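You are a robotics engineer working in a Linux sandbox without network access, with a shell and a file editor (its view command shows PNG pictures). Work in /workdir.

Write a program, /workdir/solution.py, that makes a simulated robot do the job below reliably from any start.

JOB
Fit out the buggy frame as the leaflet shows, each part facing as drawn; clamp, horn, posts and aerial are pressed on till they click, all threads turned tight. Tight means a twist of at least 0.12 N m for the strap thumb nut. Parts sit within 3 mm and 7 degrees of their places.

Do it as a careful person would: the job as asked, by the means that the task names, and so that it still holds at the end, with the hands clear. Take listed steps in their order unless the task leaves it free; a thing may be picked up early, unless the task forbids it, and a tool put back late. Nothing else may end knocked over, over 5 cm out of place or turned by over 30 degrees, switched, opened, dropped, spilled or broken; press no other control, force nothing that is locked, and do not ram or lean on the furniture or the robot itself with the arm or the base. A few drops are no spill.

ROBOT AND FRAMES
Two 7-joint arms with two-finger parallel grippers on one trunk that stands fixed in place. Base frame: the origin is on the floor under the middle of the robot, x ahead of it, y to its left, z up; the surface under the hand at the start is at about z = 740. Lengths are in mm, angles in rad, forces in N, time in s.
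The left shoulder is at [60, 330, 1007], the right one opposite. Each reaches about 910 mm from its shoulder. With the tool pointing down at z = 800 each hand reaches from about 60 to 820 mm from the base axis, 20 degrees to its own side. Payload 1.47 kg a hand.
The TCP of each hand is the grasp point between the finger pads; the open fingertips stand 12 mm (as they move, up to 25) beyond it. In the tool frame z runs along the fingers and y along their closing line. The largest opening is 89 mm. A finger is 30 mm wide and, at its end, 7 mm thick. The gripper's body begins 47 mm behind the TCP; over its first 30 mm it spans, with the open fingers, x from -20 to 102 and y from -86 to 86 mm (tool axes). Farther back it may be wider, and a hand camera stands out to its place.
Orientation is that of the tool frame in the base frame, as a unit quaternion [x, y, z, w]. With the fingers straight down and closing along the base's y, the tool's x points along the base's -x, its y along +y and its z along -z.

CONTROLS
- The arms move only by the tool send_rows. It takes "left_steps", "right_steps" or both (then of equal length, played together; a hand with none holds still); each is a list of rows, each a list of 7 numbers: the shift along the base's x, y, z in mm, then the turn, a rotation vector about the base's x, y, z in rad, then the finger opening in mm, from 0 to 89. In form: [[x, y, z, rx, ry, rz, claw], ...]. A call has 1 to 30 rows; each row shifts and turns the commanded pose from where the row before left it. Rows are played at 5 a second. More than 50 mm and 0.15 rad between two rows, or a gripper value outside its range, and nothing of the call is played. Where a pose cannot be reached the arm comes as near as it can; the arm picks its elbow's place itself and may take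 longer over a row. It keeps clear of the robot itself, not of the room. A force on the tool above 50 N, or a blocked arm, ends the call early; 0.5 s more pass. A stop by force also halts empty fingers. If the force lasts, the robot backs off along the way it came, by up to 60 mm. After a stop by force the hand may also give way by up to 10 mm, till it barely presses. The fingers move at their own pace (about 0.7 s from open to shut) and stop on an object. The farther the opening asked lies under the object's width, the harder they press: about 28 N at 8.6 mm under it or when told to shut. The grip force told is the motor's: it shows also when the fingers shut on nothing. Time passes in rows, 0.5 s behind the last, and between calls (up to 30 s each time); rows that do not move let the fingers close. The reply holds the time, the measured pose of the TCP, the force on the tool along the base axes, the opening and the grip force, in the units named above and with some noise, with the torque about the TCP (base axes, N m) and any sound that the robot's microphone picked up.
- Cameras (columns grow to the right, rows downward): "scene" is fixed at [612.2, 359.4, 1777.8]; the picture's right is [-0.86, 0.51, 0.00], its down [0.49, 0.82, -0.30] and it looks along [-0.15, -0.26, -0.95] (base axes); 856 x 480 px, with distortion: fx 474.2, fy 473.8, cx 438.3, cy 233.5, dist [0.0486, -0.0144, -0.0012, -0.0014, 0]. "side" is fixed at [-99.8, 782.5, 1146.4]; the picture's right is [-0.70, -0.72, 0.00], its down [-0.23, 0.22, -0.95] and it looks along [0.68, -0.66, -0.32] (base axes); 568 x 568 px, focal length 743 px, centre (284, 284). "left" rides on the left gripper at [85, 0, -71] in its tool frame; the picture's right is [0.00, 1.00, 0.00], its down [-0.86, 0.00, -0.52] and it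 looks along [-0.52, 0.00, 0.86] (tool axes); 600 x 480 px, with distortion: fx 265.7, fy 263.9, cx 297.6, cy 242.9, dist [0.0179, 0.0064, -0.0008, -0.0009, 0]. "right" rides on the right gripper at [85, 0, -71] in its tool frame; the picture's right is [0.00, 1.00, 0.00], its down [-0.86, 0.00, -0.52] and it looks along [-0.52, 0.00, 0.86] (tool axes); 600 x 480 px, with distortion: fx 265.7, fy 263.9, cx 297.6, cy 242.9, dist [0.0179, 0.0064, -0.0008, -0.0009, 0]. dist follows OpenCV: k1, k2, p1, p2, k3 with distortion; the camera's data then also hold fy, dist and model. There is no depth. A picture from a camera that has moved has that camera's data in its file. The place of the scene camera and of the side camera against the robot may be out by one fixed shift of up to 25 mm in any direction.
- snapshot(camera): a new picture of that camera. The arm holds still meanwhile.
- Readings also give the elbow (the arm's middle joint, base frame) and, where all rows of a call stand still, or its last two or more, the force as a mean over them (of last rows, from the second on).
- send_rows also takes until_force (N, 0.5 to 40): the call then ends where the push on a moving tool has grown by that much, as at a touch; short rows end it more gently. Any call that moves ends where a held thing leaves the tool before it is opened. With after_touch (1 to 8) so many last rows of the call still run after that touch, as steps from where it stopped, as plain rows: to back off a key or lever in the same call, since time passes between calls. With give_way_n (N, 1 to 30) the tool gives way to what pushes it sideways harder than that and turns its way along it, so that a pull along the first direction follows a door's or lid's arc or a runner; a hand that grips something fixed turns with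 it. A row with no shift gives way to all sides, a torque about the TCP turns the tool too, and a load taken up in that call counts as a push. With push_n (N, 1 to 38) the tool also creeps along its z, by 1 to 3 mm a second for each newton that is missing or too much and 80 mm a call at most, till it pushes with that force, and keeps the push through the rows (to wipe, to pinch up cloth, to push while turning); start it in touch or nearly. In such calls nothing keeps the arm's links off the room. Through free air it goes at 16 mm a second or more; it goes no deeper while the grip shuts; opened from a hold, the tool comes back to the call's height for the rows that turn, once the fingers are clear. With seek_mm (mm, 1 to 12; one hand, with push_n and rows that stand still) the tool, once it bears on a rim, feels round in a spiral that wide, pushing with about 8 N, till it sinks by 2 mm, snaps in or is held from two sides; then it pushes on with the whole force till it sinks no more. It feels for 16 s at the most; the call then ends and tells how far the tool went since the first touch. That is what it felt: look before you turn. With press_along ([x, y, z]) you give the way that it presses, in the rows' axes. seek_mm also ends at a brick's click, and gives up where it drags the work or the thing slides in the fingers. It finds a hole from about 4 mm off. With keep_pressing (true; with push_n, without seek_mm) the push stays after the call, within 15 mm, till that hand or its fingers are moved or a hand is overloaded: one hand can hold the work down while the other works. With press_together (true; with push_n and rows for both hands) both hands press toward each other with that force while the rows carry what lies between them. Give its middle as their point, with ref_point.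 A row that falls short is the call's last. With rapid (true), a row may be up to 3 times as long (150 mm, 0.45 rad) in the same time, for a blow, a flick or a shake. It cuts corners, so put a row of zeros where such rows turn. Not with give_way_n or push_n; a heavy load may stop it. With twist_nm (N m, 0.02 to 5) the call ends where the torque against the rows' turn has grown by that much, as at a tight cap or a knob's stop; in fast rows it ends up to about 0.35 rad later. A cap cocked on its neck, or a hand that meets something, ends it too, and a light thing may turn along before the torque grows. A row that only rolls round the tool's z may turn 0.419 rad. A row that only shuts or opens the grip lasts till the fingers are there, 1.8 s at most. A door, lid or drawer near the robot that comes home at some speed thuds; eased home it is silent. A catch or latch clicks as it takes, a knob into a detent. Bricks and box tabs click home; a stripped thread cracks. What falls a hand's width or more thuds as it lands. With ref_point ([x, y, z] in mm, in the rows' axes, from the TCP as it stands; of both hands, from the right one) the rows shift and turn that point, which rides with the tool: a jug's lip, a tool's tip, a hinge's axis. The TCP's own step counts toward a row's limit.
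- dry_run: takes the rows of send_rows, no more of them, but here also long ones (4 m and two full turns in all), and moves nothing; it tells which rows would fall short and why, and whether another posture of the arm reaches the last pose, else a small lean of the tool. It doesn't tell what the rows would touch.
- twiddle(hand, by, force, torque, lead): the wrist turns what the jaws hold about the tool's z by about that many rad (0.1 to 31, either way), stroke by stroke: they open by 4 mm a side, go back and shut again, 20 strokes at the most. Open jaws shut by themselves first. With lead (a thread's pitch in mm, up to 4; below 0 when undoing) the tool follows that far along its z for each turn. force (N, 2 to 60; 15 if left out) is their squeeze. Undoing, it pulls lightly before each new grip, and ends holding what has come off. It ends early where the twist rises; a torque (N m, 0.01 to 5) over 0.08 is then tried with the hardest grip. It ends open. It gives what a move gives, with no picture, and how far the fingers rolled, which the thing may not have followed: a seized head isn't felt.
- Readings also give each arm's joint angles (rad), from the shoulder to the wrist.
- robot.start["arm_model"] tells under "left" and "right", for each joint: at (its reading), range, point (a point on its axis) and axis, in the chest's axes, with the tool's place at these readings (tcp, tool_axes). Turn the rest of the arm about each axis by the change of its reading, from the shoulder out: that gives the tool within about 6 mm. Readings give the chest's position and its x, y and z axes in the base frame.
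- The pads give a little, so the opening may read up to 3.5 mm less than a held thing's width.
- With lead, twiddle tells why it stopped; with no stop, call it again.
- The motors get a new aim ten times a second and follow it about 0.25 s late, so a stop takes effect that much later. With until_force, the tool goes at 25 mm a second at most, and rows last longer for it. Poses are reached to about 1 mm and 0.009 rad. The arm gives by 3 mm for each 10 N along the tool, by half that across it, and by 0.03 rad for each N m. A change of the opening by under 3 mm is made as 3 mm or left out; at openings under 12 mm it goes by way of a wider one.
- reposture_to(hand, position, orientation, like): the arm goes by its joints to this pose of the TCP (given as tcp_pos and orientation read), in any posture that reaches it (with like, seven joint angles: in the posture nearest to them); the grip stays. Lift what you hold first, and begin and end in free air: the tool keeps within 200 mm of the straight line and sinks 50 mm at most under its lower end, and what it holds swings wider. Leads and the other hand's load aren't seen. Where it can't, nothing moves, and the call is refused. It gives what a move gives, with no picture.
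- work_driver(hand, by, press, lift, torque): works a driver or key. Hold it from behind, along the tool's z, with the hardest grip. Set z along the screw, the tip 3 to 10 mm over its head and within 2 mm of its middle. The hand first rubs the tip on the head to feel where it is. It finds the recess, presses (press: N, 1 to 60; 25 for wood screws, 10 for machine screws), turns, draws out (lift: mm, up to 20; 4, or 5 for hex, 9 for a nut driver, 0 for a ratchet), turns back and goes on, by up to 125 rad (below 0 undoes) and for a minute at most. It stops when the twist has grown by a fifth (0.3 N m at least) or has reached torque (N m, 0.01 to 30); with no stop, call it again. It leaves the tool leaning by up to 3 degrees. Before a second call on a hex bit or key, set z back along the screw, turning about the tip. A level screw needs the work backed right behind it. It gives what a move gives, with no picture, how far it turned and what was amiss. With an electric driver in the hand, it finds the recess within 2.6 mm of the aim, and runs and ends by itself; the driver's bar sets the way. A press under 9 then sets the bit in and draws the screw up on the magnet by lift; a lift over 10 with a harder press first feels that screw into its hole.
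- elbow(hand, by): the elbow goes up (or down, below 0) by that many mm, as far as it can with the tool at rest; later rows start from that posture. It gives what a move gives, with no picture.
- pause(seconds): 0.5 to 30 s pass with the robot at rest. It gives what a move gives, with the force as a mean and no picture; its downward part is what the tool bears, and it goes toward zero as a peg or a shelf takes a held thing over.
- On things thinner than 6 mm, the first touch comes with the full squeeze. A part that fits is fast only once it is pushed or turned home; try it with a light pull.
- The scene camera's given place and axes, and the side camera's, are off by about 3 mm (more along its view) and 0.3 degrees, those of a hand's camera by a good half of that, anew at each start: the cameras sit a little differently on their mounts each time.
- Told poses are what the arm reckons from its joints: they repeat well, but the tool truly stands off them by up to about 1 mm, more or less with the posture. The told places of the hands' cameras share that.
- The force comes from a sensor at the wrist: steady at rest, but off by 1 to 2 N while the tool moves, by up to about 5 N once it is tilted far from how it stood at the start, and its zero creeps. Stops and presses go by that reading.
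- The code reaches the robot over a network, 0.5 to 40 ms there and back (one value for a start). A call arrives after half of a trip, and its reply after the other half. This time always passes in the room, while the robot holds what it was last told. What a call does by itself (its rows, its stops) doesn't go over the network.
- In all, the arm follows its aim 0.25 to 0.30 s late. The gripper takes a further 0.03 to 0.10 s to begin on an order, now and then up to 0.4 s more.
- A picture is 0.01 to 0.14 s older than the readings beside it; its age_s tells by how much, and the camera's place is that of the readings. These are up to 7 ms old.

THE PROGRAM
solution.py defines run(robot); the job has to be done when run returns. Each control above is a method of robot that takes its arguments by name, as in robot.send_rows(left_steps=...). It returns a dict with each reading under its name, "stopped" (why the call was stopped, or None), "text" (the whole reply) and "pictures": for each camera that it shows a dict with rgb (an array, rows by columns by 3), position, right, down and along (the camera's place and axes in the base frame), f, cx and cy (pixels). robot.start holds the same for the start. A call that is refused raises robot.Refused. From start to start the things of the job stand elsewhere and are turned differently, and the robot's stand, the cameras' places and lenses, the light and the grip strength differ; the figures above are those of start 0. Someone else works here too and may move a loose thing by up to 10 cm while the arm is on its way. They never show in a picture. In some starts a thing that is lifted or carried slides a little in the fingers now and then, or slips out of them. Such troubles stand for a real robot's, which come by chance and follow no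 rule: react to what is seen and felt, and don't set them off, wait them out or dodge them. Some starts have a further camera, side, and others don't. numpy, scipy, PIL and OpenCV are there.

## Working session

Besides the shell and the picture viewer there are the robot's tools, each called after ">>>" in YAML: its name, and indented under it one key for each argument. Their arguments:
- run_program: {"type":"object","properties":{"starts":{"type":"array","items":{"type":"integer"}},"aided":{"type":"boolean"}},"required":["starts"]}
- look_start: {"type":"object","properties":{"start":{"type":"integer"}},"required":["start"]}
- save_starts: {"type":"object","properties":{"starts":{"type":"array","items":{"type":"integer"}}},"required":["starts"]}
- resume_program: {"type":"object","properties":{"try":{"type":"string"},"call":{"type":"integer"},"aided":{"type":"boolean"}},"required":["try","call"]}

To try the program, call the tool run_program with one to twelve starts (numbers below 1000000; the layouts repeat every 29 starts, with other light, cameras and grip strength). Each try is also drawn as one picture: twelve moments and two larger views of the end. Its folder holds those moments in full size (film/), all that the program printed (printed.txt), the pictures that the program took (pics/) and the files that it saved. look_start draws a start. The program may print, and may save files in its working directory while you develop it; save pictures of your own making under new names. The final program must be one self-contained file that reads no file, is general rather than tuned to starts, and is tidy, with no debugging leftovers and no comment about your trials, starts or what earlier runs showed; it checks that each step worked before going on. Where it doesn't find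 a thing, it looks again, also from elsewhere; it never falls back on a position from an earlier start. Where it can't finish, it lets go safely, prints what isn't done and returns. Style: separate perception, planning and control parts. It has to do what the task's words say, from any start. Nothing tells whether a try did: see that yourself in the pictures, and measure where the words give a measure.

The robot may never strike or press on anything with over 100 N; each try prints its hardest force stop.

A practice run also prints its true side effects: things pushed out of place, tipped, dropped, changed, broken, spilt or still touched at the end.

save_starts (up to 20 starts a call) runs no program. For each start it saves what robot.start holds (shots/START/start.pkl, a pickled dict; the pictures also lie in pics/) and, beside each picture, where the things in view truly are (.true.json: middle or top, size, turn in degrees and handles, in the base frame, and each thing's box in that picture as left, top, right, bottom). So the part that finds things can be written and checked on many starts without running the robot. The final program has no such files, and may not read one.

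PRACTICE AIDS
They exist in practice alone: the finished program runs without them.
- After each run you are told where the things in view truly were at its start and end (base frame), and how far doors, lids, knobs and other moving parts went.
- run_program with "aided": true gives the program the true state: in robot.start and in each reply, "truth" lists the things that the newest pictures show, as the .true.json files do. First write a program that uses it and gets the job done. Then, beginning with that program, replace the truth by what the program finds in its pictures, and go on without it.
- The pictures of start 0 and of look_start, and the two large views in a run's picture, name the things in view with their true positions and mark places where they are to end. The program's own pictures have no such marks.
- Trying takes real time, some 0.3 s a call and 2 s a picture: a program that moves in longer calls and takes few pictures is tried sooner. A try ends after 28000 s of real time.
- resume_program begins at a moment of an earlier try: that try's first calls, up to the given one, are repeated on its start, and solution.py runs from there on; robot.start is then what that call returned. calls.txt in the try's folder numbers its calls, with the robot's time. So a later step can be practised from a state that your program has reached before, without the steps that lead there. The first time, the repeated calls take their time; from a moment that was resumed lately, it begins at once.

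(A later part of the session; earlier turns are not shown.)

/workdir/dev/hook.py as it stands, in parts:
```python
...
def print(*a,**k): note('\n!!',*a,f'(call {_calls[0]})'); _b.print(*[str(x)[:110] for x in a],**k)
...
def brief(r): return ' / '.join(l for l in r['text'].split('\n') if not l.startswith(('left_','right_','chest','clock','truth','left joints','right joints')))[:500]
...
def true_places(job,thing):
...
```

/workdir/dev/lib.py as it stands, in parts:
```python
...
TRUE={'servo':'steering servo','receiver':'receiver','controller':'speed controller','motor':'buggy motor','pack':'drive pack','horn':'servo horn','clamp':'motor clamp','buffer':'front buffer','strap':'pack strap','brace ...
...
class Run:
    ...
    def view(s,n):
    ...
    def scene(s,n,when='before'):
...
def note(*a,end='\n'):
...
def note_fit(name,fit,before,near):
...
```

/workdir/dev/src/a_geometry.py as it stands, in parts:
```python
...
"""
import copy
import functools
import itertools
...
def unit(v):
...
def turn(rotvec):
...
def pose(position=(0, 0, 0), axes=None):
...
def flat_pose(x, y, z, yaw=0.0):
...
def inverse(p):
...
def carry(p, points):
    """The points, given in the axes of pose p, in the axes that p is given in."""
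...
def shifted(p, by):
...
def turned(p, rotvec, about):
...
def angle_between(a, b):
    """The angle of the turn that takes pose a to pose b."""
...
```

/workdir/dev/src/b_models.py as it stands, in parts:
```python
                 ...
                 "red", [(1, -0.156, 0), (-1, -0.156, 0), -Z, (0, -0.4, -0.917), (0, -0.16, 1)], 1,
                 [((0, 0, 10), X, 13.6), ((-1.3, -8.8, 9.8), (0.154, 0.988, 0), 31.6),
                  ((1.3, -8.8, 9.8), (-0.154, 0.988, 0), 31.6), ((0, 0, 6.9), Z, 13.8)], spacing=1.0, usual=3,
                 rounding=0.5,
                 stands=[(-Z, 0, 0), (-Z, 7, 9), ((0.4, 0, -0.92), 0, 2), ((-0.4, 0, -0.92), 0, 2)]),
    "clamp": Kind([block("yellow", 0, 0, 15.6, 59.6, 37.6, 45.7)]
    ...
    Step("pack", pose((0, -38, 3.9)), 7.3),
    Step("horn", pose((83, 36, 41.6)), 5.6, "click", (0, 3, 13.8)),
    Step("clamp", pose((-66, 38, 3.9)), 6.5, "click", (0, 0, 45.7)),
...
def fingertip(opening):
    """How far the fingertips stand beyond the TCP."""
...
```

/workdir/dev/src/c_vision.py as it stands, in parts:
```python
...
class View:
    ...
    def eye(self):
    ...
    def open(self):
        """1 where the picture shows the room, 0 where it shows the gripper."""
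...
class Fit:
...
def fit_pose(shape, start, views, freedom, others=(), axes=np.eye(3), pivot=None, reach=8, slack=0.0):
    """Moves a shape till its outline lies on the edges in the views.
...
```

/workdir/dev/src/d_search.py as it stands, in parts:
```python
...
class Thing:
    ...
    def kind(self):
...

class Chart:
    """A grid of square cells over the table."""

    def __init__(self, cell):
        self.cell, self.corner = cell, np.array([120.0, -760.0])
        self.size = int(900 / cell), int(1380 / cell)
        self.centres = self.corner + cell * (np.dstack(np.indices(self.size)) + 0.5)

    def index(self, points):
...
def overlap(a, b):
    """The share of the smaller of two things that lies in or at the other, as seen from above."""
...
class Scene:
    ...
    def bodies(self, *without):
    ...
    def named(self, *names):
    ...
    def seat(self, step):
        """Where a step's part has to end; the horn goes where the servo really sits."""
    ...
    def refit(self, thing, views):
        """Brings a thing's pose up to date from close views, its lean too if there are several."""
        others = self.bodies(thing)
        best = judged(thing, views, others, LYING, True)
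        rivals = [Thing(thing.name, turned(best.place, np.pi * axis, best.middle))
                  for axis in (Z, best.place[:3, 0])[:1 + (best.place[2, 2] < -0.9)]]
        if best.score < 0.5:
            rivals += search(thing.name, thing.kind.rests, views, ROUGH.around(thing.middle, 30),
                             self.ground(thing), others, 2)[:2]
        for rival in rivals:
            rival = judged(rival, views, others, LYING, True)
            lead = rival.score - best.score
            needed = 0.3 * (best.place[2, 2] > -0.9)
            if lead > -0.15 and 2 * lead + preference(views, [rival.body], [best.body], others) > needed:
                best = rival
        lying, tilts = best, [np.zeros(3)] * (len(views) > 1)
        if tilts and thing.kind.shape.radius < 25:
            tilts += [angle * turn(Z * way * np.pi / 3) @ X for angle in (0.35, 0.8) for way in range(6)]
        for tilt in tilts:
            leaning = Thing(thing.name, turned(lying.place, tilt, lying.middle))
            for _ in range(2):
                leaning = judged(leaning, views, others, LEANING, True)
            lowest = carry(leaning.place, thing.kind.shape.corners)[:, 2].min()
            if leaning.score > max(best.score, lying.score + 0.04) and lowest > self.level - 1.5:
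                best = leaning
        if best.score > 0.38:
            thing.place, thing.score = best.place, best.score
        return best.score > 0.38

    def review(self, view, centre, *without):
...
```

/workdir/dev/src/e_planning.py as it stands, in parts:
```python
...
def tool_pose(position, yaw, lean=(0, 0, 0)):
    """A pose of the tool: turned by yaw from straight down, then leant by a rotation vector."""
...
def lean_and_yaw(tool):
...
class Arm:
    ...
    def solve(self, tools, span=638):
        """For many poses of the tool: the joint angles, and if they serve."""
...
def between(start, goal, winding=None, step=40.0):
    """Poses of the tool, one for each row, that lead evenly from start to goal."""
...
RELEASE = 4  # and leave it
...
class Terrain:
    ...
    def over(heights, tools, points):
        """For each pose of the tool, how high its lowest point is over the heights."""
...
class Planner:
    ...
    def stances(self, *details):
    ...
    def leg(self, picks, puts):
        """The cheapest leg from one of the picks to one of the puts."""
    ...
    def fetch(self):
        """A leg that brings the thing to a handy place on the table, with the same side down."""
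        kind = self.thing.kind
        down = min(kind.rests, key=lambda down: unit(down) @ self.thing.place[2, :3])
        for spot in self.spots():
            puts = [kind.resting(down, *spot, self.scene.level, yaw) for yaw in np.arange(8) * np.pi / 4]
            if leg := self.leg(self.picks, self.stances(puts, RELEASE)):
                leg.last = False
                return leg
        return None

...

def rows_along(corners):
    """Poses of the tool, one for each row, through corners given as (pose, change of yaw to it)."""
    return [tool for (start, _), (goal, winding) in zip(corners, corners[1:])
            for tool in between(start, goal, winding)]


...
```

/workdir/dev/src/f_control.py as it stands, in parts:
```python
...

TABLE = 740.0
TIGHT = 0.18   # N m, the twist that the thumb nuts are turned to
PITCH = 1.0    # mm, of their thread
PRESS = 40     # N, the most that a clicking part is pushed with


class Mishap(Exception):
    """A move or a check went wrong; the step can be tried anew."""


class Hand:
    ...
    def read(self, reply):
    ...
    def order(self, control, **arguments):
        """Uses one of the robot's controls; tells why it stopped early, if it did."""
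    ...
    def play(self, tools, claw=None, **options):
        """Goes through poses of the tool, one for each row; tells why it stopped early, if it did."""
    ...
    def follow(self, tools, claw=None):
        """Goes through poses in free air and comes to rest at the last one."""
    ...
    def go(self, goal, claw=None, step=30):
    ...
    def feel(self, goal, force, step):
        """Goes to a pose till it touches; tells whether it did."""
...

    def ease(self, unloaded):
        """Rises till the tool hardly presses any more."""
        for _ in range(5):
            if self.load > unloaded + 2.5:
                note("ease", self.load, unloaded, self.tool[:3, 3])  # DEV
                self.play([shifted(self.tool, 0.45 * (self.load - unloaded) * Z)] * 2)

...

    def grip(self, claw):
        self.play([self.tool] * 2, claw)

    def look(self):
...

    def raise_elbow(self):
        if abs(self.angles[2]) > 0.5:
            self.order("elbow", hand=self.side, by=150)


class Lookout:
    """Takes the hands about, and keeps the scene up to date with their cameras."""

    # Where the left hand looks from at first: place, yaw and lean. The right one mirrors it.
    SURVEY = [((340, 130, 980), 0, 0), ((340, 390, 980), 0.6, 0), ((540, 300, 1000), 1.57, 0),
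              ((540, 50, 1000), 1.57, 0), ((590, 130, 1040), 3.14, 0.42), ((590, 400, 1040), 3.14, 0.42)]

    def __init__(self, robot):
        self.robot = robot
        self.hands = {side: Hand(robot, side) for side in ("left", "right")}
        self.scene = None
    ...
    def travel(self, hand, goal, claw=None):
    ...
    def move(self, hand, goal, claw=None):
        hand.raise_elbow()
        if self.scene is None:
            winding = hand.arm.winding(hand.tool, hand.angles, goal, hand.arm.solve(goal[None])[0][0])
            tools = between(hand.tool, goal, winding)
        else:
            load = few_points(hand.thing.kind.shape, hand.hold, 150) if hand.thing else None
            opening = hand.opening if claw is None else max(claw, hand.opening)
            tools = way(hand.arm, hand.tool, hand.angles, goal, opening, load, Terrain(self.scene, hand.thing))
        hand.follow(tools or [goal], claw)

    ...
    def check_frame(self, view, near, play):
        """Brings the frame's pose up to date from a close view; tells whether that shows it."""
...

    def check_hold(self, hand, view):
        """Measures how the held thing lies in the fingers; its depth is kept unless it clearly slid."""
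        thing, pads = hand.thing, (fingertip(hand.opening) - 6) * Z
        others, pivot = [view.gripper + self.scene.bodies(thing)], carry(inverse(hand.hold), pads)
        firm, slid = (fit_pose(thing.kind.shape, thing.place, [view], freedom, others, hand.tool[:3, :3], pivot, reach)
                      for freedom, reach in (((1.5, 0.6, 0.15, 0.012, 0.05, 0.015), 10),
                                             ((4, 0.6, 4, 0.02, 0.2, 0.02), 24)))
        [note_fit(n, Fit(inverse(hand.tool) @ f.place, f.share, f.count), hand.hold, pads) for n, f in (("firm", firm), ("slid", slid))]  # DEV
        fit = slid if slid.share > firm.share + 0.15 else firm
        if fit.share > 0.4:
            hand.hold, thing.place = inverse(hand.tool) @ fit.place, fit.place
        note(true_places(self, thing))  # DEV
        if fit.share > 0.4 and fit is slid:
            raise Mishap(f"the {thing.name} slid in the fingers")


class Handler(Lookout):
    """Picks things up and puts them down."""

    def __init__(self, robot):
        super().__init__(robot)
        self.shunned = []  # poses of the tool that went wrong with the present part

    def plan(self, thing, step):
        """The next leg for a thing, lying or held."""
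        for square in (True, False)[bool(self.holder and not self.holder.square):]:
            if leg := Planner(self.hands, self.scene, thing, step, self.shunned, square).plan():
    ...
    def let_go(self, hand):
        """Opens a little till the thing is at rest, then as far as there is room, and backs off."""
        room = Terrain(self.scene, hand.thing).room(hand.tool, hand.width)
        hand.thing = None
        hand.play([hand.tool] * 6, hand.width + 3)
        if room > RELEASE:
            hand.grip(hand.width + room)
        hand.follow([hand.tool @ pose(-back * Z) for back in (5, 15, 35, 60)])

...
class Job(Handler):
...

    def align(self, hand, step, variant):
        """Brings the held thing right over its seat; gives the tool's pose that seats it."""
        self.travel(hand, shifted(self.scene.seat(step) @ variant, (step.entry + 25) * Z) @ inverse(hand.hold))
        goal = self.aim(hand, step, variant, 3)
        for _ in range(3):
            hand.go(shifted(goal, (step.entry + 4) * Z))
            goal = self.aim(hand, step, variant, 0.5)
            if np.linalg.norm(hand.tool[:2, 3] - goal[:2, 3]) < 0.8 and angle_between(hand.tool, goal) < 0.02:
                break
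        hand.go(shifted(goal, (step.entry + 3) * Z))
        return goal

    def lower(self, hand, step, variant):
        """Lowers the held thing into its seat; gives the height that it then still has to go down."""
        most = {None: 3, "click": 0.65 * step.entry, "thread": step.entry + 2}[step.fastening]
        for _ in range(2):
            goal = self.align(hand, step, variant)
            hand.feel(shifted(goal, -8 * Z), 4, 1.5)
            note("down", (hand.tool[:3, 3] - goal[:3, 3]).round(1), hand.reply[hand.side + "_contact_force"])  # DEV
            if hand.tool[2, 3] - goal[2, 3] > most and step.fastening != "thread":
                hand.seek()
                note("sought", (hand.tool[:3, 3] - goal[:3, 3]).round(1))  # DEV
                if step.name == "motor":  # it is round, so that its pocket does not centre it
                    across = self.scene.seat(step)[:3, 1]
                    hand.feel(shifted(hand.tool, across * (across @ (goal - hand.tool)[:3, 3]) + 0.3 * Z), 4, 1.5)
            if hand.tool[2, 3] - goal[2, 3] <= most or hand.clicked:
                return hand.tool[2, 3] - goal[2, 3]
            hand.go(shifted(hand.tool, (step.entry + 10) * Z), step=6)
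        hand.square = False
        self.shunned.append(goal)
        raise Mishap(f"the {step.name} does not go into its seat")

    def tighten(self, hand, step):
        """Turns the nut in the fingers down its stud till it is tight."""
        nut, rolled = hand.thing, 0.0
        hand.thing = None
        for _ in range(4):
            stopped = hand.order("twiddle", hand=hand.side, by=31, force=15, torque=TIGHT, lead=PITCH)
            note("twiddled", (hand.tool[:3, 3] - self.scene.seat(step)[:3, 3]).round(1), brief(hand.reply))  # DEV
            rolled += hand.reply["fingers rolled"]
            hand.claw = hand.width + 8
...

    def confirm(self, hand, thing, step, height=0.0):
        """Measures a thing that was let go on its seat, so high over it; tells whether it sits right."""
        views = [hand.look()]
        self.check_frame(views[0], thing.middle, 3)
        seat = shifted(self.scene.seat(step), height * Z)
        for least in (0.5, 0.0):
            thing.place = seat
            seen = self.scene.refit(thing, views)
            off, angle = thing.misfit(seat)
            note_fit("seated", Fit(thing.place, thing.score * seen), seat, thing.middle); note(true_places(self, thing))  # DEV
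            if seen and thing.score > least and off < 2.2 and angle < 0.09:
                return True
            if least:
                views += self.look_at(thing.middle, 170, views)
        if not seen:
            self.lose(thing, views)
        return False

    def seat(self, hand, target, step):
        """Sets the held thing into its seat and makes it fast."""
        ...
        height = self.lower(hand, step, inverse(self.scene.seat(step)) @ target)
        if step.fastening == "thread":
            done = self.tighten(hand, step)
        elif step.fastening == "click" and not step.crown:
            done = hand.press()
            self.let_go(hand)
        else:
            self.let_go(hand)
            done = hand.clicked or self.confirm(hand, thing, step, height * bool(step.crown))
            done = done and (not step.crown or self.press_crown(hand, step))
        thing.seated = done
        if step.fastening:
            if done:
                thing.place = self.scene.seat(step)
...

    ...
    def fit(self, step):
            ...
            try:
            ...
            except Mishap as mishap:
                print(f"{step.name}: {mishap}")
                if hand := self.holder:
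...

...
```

```bash
cd /workdir; cat > dev/ed.py <<'E'
M='dev/src/b_models.py'; S='dev/src/d_search.py'; P='dev/src/e_planning.py'; C='dev/src/f_control.py'; V='dev/src/c_vision.py'; G='dev/src/a_geometry.py'
def sub(p,a,b,n=1):
    s=open(p).read(); assert s.count(a)>=1,(p,a); assert n==0 or s.count(a)==1,('many',a); open(p,'w').write(s.replace(a,b))
def span(p,a,b,new):
    s=open(p).read(); assert s.count(a)==1,(s.count(a),a); i=s.index(a); j=s.index(b,i+1); open(p,'w').write(s[:i]+new+s[j:])
E
python3 - <<'E'
exec(open('dev/ed.py').read())
sub(M,'''[((0, 0, 10), X, 13.6), ((-1.3, -8.8, 9.8), (0.154, 0.988, 0), 31.6),
                  ((1.3, -8.8, 9.8), (-0.154, 0.988, 0), 31.6), ((0, 0, 6.9), Z, 13.8)], spacing=1.0, usual=3,
                 rounding=0.5,
''','''[((0, 0, 10), X, 13.9), ((-1.3, -8.8, 9.8), (0.154, 0.988, 0), 31.8),
                  ((1.3, -8.8, 9.8), (-0.154, 0.988, 0), 31.8), ((0, 0, 6.9), Z, 13.8)],
                 spacing=1.0, usual=3, rounding=0.5,
''')
sub(M,'"click", (0, 3, 13.8))','"click", (0, 0, 13))')
sub(S,'''        if best.score > 0.38:
            thing.place, thing.score = best.place, best.score
        return best.score > 0.38
''','''        if best.score < 0.38 or any(overlap(best, twin) > 0.5 for twin in self.named(thing.name) if twin is not thing):
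            return False
        thing.place, thing.score = best.place, best.score
        return True
''')
sub(P,'''            puts = [kind.resting(down, *spot, self.scene.level, yaw) for yaw in np.arange(8) * np.pi / 4]
            if leg := self.leg(self.picks, self.stances(puts, RELEASE)):
''','''            ways = list(itertools.product((0, 4, 12) if self.holder else (0,), np.arange(8) * np.pi / 4))
            puts = [kind.resting(down, *spot, self.scene.level + drop, yaw) for drop, yaw in ways]
            if leg := self.leg(self.picks, self.stances(puts, RELEASE, [2 * drop for drop, _ in ways])):
''')
sub(P,'''def rows_along(corners):''','''def over_crown(arm, crown):
    """The steepest pose of the tool in reach that has the near end of the shut fingertips on a point."""
    reach = crown - arm.shoulder
    tools = np.array([tool_pose(crown, np.arctan2(reach[1], reach[0]), lean * unit(np.cross(reach, Z)))
                      @ pose((-10, 0, 0.7 - fingertip(0))) for lean in np.arange(0, 0.6, 0.05)])
    return tools[arm.solve(tools + pose(40 * Z) - np.eye(4))[1].argmax()]


def rows_along(corners):''')

span(C,'TABLE = 740.0','class Mishap','''TABLE = 740.0
TIGHT = 0.18  # N m, the twist that the thumb nuts are turned to
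PITCH = 1.0   # mm, of their thread
PRESS = 40    # N, the most that a clicking part is pushed with
# Where a part is tried round its seat if it does not go in at once.
SPOTS = [1.1 * np.array([i + j / 2, 0.9 * j, 0]) for i in range(-3, 4) for j in range(-3, 4)]


''')
span(C,'    def ease(self, unloaded):','    def grip(self, claw):','''    def hover(self, goal):
        """Goes to a pose close by, and corrects what the joints' friction leaves."""
        for _ in range(3):
            self.go(goal)
            if np.linalg.norm(self.tool[:2, 3] - goal[:2, 3]) < 0.35:
                break

    def press(self, depth):
        """Presses down from a touch till just after a click, with full force at most and no deeper than depth.

        The arm gives outward under such a load, so the aim leans inward, and any drift is steered out.
        """
        start = aim = self.tool[:3, 3]
        unloaded, down = self.load, 0.17 * unit((self.arm.shoulder - start) * (1, 1, 0)) - Z
        for _ in range(16):
            last = self.clicked
            step = (3 if self.load < unloaded + 30 else 1.5) * down + (start - self.tool[:3, 3]) * (0.7, 0.7, 0)
            aim = aim + step
            if self.play([shifted(self.tool, step)] * 2):
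                return
            note(f"({self.load:.0f}N {self.tool[2, 3] - start[2]:.1f}{' click' * self.clicked})", end=" ")  # DEV
            if last or self.load > unloaded + PRESS or self.tool[2, 3] < start[2] - depth:
                break
        note("press", (self.tool[:3, 3] - start).round(1), self.reply[self.side + "_contact_force"], self.clicked)  # DEV
        self.play([shifted(self.tool, share * (self.tool[:3, 3] - aim)) for share in (0.4, 0.8, 1, 1)])

    def start_thread(self):
        """Gives the held nut its first turn under a light push; tells by a light pull whether it has taken."""
        pushing, axis = shifted(self.tool, -2.5 * Z), self.thing.middle
        turns = [turned(pushing, -angle * Z, axis) for angle in np.linspace(0, 2.5, 20)]
        self.play(turns + [shifted(turns[-1], 2.1 * Z)] * 2)
        resting, unloaded = self.tool, self.load
        self.play([shifted(resting, 3 * Z)] * 3)
        taken = self.load < unloaded - 2
        note("pull", taken, round(self.load - unloaded, 1), (self.tool[:3, 3] - resting[:3, 3]).round(1), (resting[:3, 3] - pushing[:3, 3] - 2.5 * Z).round(1))  # DEV
        if taken:
            self.play([shifted(self.tool, -3 * Z)] * 2)
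        return taken

''')
span(C,'    def raise_elbow(self):','\n\nclass Lookout','''    def mend_posture(self):
        """Keeps the elbow up, and rolls an empty arm back if its upper arm has rolled over."""
        if abs(self.angles[2]) > 1.4 and not self.thing:
            place = self.tool[:3, 3]
            self.play(between(self.tool, shifted(self.tool, max(900 - place[2], 0) * Z)))
            high = tool_pose((np.clip(place[0], 380, 500), self.out * max(self.out * place[1], 80), 1020),
                             lean_and_yaw(self.tool)[1])
            self.play(between(self.tool, high))
            with contextlib.suppress(Mishap):
                self.order("reposture_to", hand=self.side, position=list(high[:3, 3]),
                           orientation=list(Rotation.from_matrix(high[:3, :3]).as_quat()),
                           like=list(self.arm.solve(high[None])[0][0]))
            note("repostured", self.angles.round(2), brief(self.reply))  # DEV
        if 0.5 < abs(self.angles[2]) < np.pi - 0.5:
            self.order("elbow", hand=self.side, by=150)
''')
sub(C,'hand.raise_elbow()','hand.mend_posture()')
sub(G,'import copy\n','import contextlib\nimport copy\n')
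span(C,'    def check_hold(self, hand, view):','\n\nclass Handler','''    def check_hold(self, hand, view):
        """Measures how the held thing lies in the fingers, in which it may have slid down or tipped."""
        thing, pads = hand.thing, (fingertip(hand.opening) - 6) * Z
        fit, slide = fit_held(thing, view, carry(hand.tool, pads), self.scene.bodies(thing))
        note_fit(f"held{slide or ''}", Fit(inverse(hand.tool) @ fit.place, fit.share, fit.count), hand.hold, pads)  # DEV
        tipped = angle_between(fit.place, thing.place) > 0.2
        if fit.share > 0.3:
            hand.hold, thing.place = inverse(hand.tool) @ fit.place, fit.place
        note(true_places(self, thing))  # DEV
        if tipped or fit.share < 0.2:
            hand.square = False
        if tipped or slide:
            raise Mishap(f"the {thing.name} moved in the fingers")
''')
sub(S,'''class Chart:''','''def fit_held(thing, view, pads, others):
    """Fits a thing that is held at a point between the pads; also gives by about how much it slid down."""
    line = view.tool[:3, 1]
    down = unit(line * line[2] - Z)
    pivot, choices = carry(inverse(thing.place), pads), []
    for slide, tip in ((0, 0), (4.5, 0), (9, 0), (0, 0.35), (0, -0.35), (0, 0.7), (0, -0.7)):
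        if tip and max(choice[1].share for choice in choices) > 0.4:
            break
        start = shifted(turned(thing.place, tip * line, pads), slide * down)
        axes = np.array([np.cross(line, down), line, down]).T if slide else view.tool[:3, :3]
        freedom = (0.5, 0.6, 1.5, 0.012, 0.02, 0.015) if slide else (1.5, 0.6, 0.15, 0.012, 0.05, 0.015)
        fit = fit_pose(thing.kind.shape, start, [view], freedom, [view.gripper + others], axes, pivot, 10)
        aside = (carry(fit.place, pivot) - carry(start, pivot)) @ axes[:, 0]
        choices.append((fit.share - 0.02 * aside ** 2 - 0.12 * bool(slide or tip) - 0.005 * slide, fit, slide))
    return max(choices, key=lambda choice: choice[0])[1:]


class Chart:''')
sub(C,'''        hand.follow([hand.tool @ pose(-back * Z) for back in (5, 15, 35, 60)])''','''        hand.play([hand.tool @ pose(-back * Z) for back in (5, 15, 35, 60, 60)])''')
span(C,'    def align(self, hand, step, variant):','    def confirm(self','''    def align(self, hand, step, variant):
        """Brings the held thing right over its seat; gives the tool's pose that seats it."""
        self.travel(hand, shifted(self.scene.seat(step) @ variant, (step.entry + 25) * Z) @ inverse(hand.hold))
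        goal = self.aim(hand, step, variant, 3)
        for _ in range(3):
            hand.go(shifted(goal, (step.entry + 4) * Z))
            goal = self.aim(hand, step, variant, 0.5)
            if np.linalg.norm(hand.tool[:2, 3] - goal[:2, 3]) < 0.8 and angle_between(hand.tool, goal) < 0.02:
                break
        return goal

    @staticmethod
    def probe(hand, step, goal):
        """Lowers the held thing at its seat, and then round it, till it sinks in; tells whether it did."""
        sunk = {None: 3, "click": 0.65 * step.entry, "thread": step.entry - 0.7}[step.fastening]
        spots = np.array(SPOTS) @ turn(Z * lean_and_yaw(goal)[1]).T
        least, best = np.inf, np.zeros(3)
        for _ in range(13):
            number = np.argmin(np.linalg.norm(spots - best, axis=1) + 0.5 * np.linalg.norm(spots, axis=1))
            spot, spots = spots[number], np.delete(spots, number, 0)
            hand.hover(shifted(goal, spot + (step.entry + 3) * Z))
            note("over", (hand.tool[:2, 3] - goal[:2, 3]).round(1), end=" ")  # DEV
            hand.feel(shifted(goal, spot - 8 * Z), 3.5, 1.5)
            height = hand.tool[2, 3] - goal[2, 3]
            note("down", (hand.tool[:3, 3] - goal[:3, 3]).round(1))  # DEV
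            if height < sunk or hand.clicked:
                return True
            if height < least - 0.6:
                least, best = height, spot
            hand.go(shifted(hand.tool, (step.entry + 3 - height) * Z), step=6)
        return False

    def lower(self, hand, step, variant):
        """Lowers the held thing into its seat; gives the height that it then still has to go down."""
        for _ in range(2):
            if step.fastening == "thread":  # the wrist needs room for the nut's first turn
                wrist = hand.arm.solve((self.scene.seat(step) @ variant @ inverse(hand.hold))[None])[0][0, 6]
                variant = variant @ flat_pose(0, 0, 0, max(wrist - 0.2, 0))
            goal = self.align(hand, step, variant)
            if self.probe(hand, step, goal) and (step.fastening != "thread" or hand.start_thread()):
                return hand.tool[2, 3] - goal[2, 3]
            hand.go(shifted(hand.tool, 15 * Z), step=6)
        hand.square = False
        self.shunned.append(goal)
        raise Mishap(f"the {step.name} does not go into its seat")

    def tighten(self, hand, step):
        """Turns the nut in the fingers down its stud till it is tight."""
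        nut, rolled = hand.thing, 0.0
        hand.thing = None
        for _ in range(4):
            stopped = hand.order("twiddle", hand=hand.side, by=31, force=15, torque=TIGHT, lead=PITCH)
            note("twiddled", (hand.tool[:3, 3] - self.scene.seat(step)[:3, 3]).round(1), brief(hand.reply))  # DEV
            rolled += hand.reply["fingers rolled"]
            hand.claw = hand.width + 8
            if stopped:
                break
            self.check_frame(hand.look(), nut.middle, 2)
            nut.place = self.scene.seat(step)
            hand.feel(tool_pose(nut.place[:3, 3] + (fingertip(hand.width) + 2.2) * Z,
                                lean_and_yaw(hand.tool)[1]), 4, 1.5)
        hand.thing = nut
        self.let_go(hand)
        return bool(stopped) and "torque" in stopped

    def press_crown(self, hand, step):
        """Presses a part home with the tips of the shut fingers."""
        tool = over_crown(hand.arm, carry(self.scene.seat(step), step.crown))
        self.travel(hand, shifted(tool, 35 * Z), 0)
        hand.hover(shifted(tool, (step.entry + 3) * Z))
        hand.feel(shifted(tool, -3 * Z), 3, 1.5)
        note("on crown", (hand.tool[:3, 3] - tool[:3, 3]).round(1))  # DEV
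        hand.press(6)
        hand.play([shifted(hand.tool, rise * Z) for rise in (10, 25, 40)])
        hand.grip(60)

''')
span(C,'        if step.fastening == "thread":\n            done','        thing.seated = done','''        if step.fastening == "thread":
            done = self.tighten(hand, step)
        elif step.fastening == "click":
            hand.press(2.5 if step.crown else 9)
            self.let_go(hand)
            if step.crown and not hand.clicked and self.confirm(hand, thing, step, height):
                self.press_crown(hand, step)
            done = hand.clicked
        else:
            self.let_go(hand)
            done = self.confirm(hand, thing, step)
''')
sub(C,'print(f"{step.name}: {mishap}")','print(f"{step.name}: {mishap}")') if False else None
E
cat > dev/t_held.py <<'E'
from lib import *
for a in sys.argv[1:]:
    name,ns=a.split(':'); r=Run(name)
    ns=[n for n,l in enumerate(r.looks) if l['before']['held'] is not None] if ns=='all' else map(int,ns.split(','))
    for n in ns:
        v=r.view(n); sc,th=r.scene(n,'before'); before=th.place
        fit,slide=fit_held(th,v,carry(v.tool,(fingertip(v.opening)-6)*Z),sc.bodies(th)); th.place=fit.place
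        T=[t for t in r.looks[n]['truth'] if t['name']==TRUE.get(th.name)]
        e=min((carry(inverse(v.tool),t['centre'])-carry(inverse(v.tool),th.middle) for t in T),key=np.linalg.norm).round(1) if T else None
        if slide or fit.share<0.45 or not a.endswith('all') or angle_between(before,fit.place)>0.08: print(name[-3:],n,th.name,f'{fit.share:.2f}/{fit.count}','slide',slide,'turn',round(np.degrees(angle_between(before,fit.place))),'err',e)
E
export OMP_NUM_THREADS=1 OPENBLAS_NUM_THREADS=1; timeout 550 python3 dev/t_held.py 029_start116:all 029_start117:all 029_start118:all 029_start120:all 029_start122:all 029_start123:all
```

```text
116 14 servo 0.76/85 slide 4.5 turn 0 err [ 1.6  0.1 -1.1]
116 29 motor 0.34/135 slide 0 turn 1 err [ 0.9  0.4 -0.1]
116 55 horn 0.43/54 slide 0 turn 2 err [-2.4  0.2  1. ]
116 56 horn 0.44/50 slide 0 turn 1 err [-2.7  1.   2.6]
116 57 horn 0.62/53 slide 4.5 turn 2 err [-1.7  0.9  3.3]
117 89 receiver 0.55/65 slide 4.5 turn 2 err [-2.6  0.1  0.8]
118 28 motor 0.41/150 slide 0 turn 1 err [-0.2 -0.3  0.5]
118 29 motor 0.44/149 slide 0 turn 0 err [ 0.7 -0.4  0.3]
118 87 horn 0.37/38 slide 0 turn 41 err [-3.6 -0.9  4.8]
118 88 horn 0.33/39 slide 0 turn 41 err [-3.  -1.2  5. ]
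120 34 motor 0.37/123 slide 0 turn 0 err [-3.3  0.   3.2]
120 35 motor 0.43/109 slide 0 turn 2 err [-2.6 -0.   3.7]
120 62 clamp 0.42/165 slide 0 turn 3 err [ 0.4 -0.  -0.4]
120 68 clamp 0.51/166 slide 4.5 turn 1 err [ 2.1 -0.4 -1.2]
122 160 post 0.22/23 slide 0 turn 0 err [ 0.6  0.6 -0.1]
122 165 post 0.39/33 slide 0 turn 40 err [-0.2  0.1  0.2]
123 13 servo 0.77/122 slide 4.5 turn 1 err [ 1.8  0.2 -1. ]
123 23 servo 0.44/88 slide 0 turn 1 err [ 1.2 -0.3 -0. ]
123 38 motor 0.27/147 slide 0 turn 1 err [ 1.2  0.7 -0.4]
123 39 motor 0.41/135 slide 0 turn 0 err [-0.   0.1  0.4]
123 64 horn 0.38/48 slide 0 turn 0 err [0.  1.5 0.2]
123 65 horn 0.30/50 slide 0 turn 0 err [ 0.6  1.6 -0.4]
123 91 horn 0.44/52 slide 0 turn 0 err [-0.3 -0.3 -1.8]
123 92 horn 0.41/54 slide 0 turn 0 err [ 0.3 -0.3 -2.3]
123 105 horn 0.43/51 slide 0 turn 0 err [ 0.2 -0.1 -1.2]
```

```bash
cd /workdir; ls; ls dev dev/src runs | head -150; wc -l dev/src/*
```

```text
dev
out
pics
runs
shots
solution.py
start0
dev:
__pycache__
ba.py
both.sh
build.sh
dims.py
ed.py
ex.py
exp1.py
f_control_old.txt
geo.py
hook.py
joint.py
lg.sh
lib.py
mont.py
ortho.py
par.py
show.py
src
t1.py
t2.py
t3.py
t_all.py
t_conf.py
t_finger.py
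t_flip.py
t_frame.py
t_hand.py
t_held.py
t_leaf.py
t_map.py
t_motor.py
t_plan.py
t_round.py
t_slides.py
t_stock.py
t_why.py
x_press.py

dev/src:
a_geometry.py
b_models.py
c_vision.py
d_search.py
e_planning.py
f_control.py

runs:
003_start0
004_start0
005_start0
006_start0
007_start0
008_start0
009_start0
010_start0
011_start0
011_start6
012_start0
012_start22
012_start24
012_start28
012_start3
012_start4
012_start6
012_start7
013_start0
014_start0
015_start0
016_start0
017_start0
018_start0
019_start0
020_start0
021_start0
022_start0
023_start30
023_start31
023_start35
023_start37
023_start39
023_start40
023_start45
023_start46
023_start47
023_start49
023_start50
023_start57
024_start34
024_start38
024_start41
024_start59
024_start68
025_start42
025_start43
025_start44
025_start48
025_start52
025_start54
025_start55
025_start56
025_start74
025_start75
027_start100
027_start101
028_start101
029_start116
029_start117
029_start118
029_start119
029_start120
029_start121
029_start122
029_start123
029_start124
029_start125
   215 dev/src/a_geometry.py
   249 dev/src/b_models.py
   280 dev/src/c_vision.py
   406 dev/src/d_search.py
   425 dev/src/e_planning.py
   575 dev/src/f_control.py
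  2150 total
```

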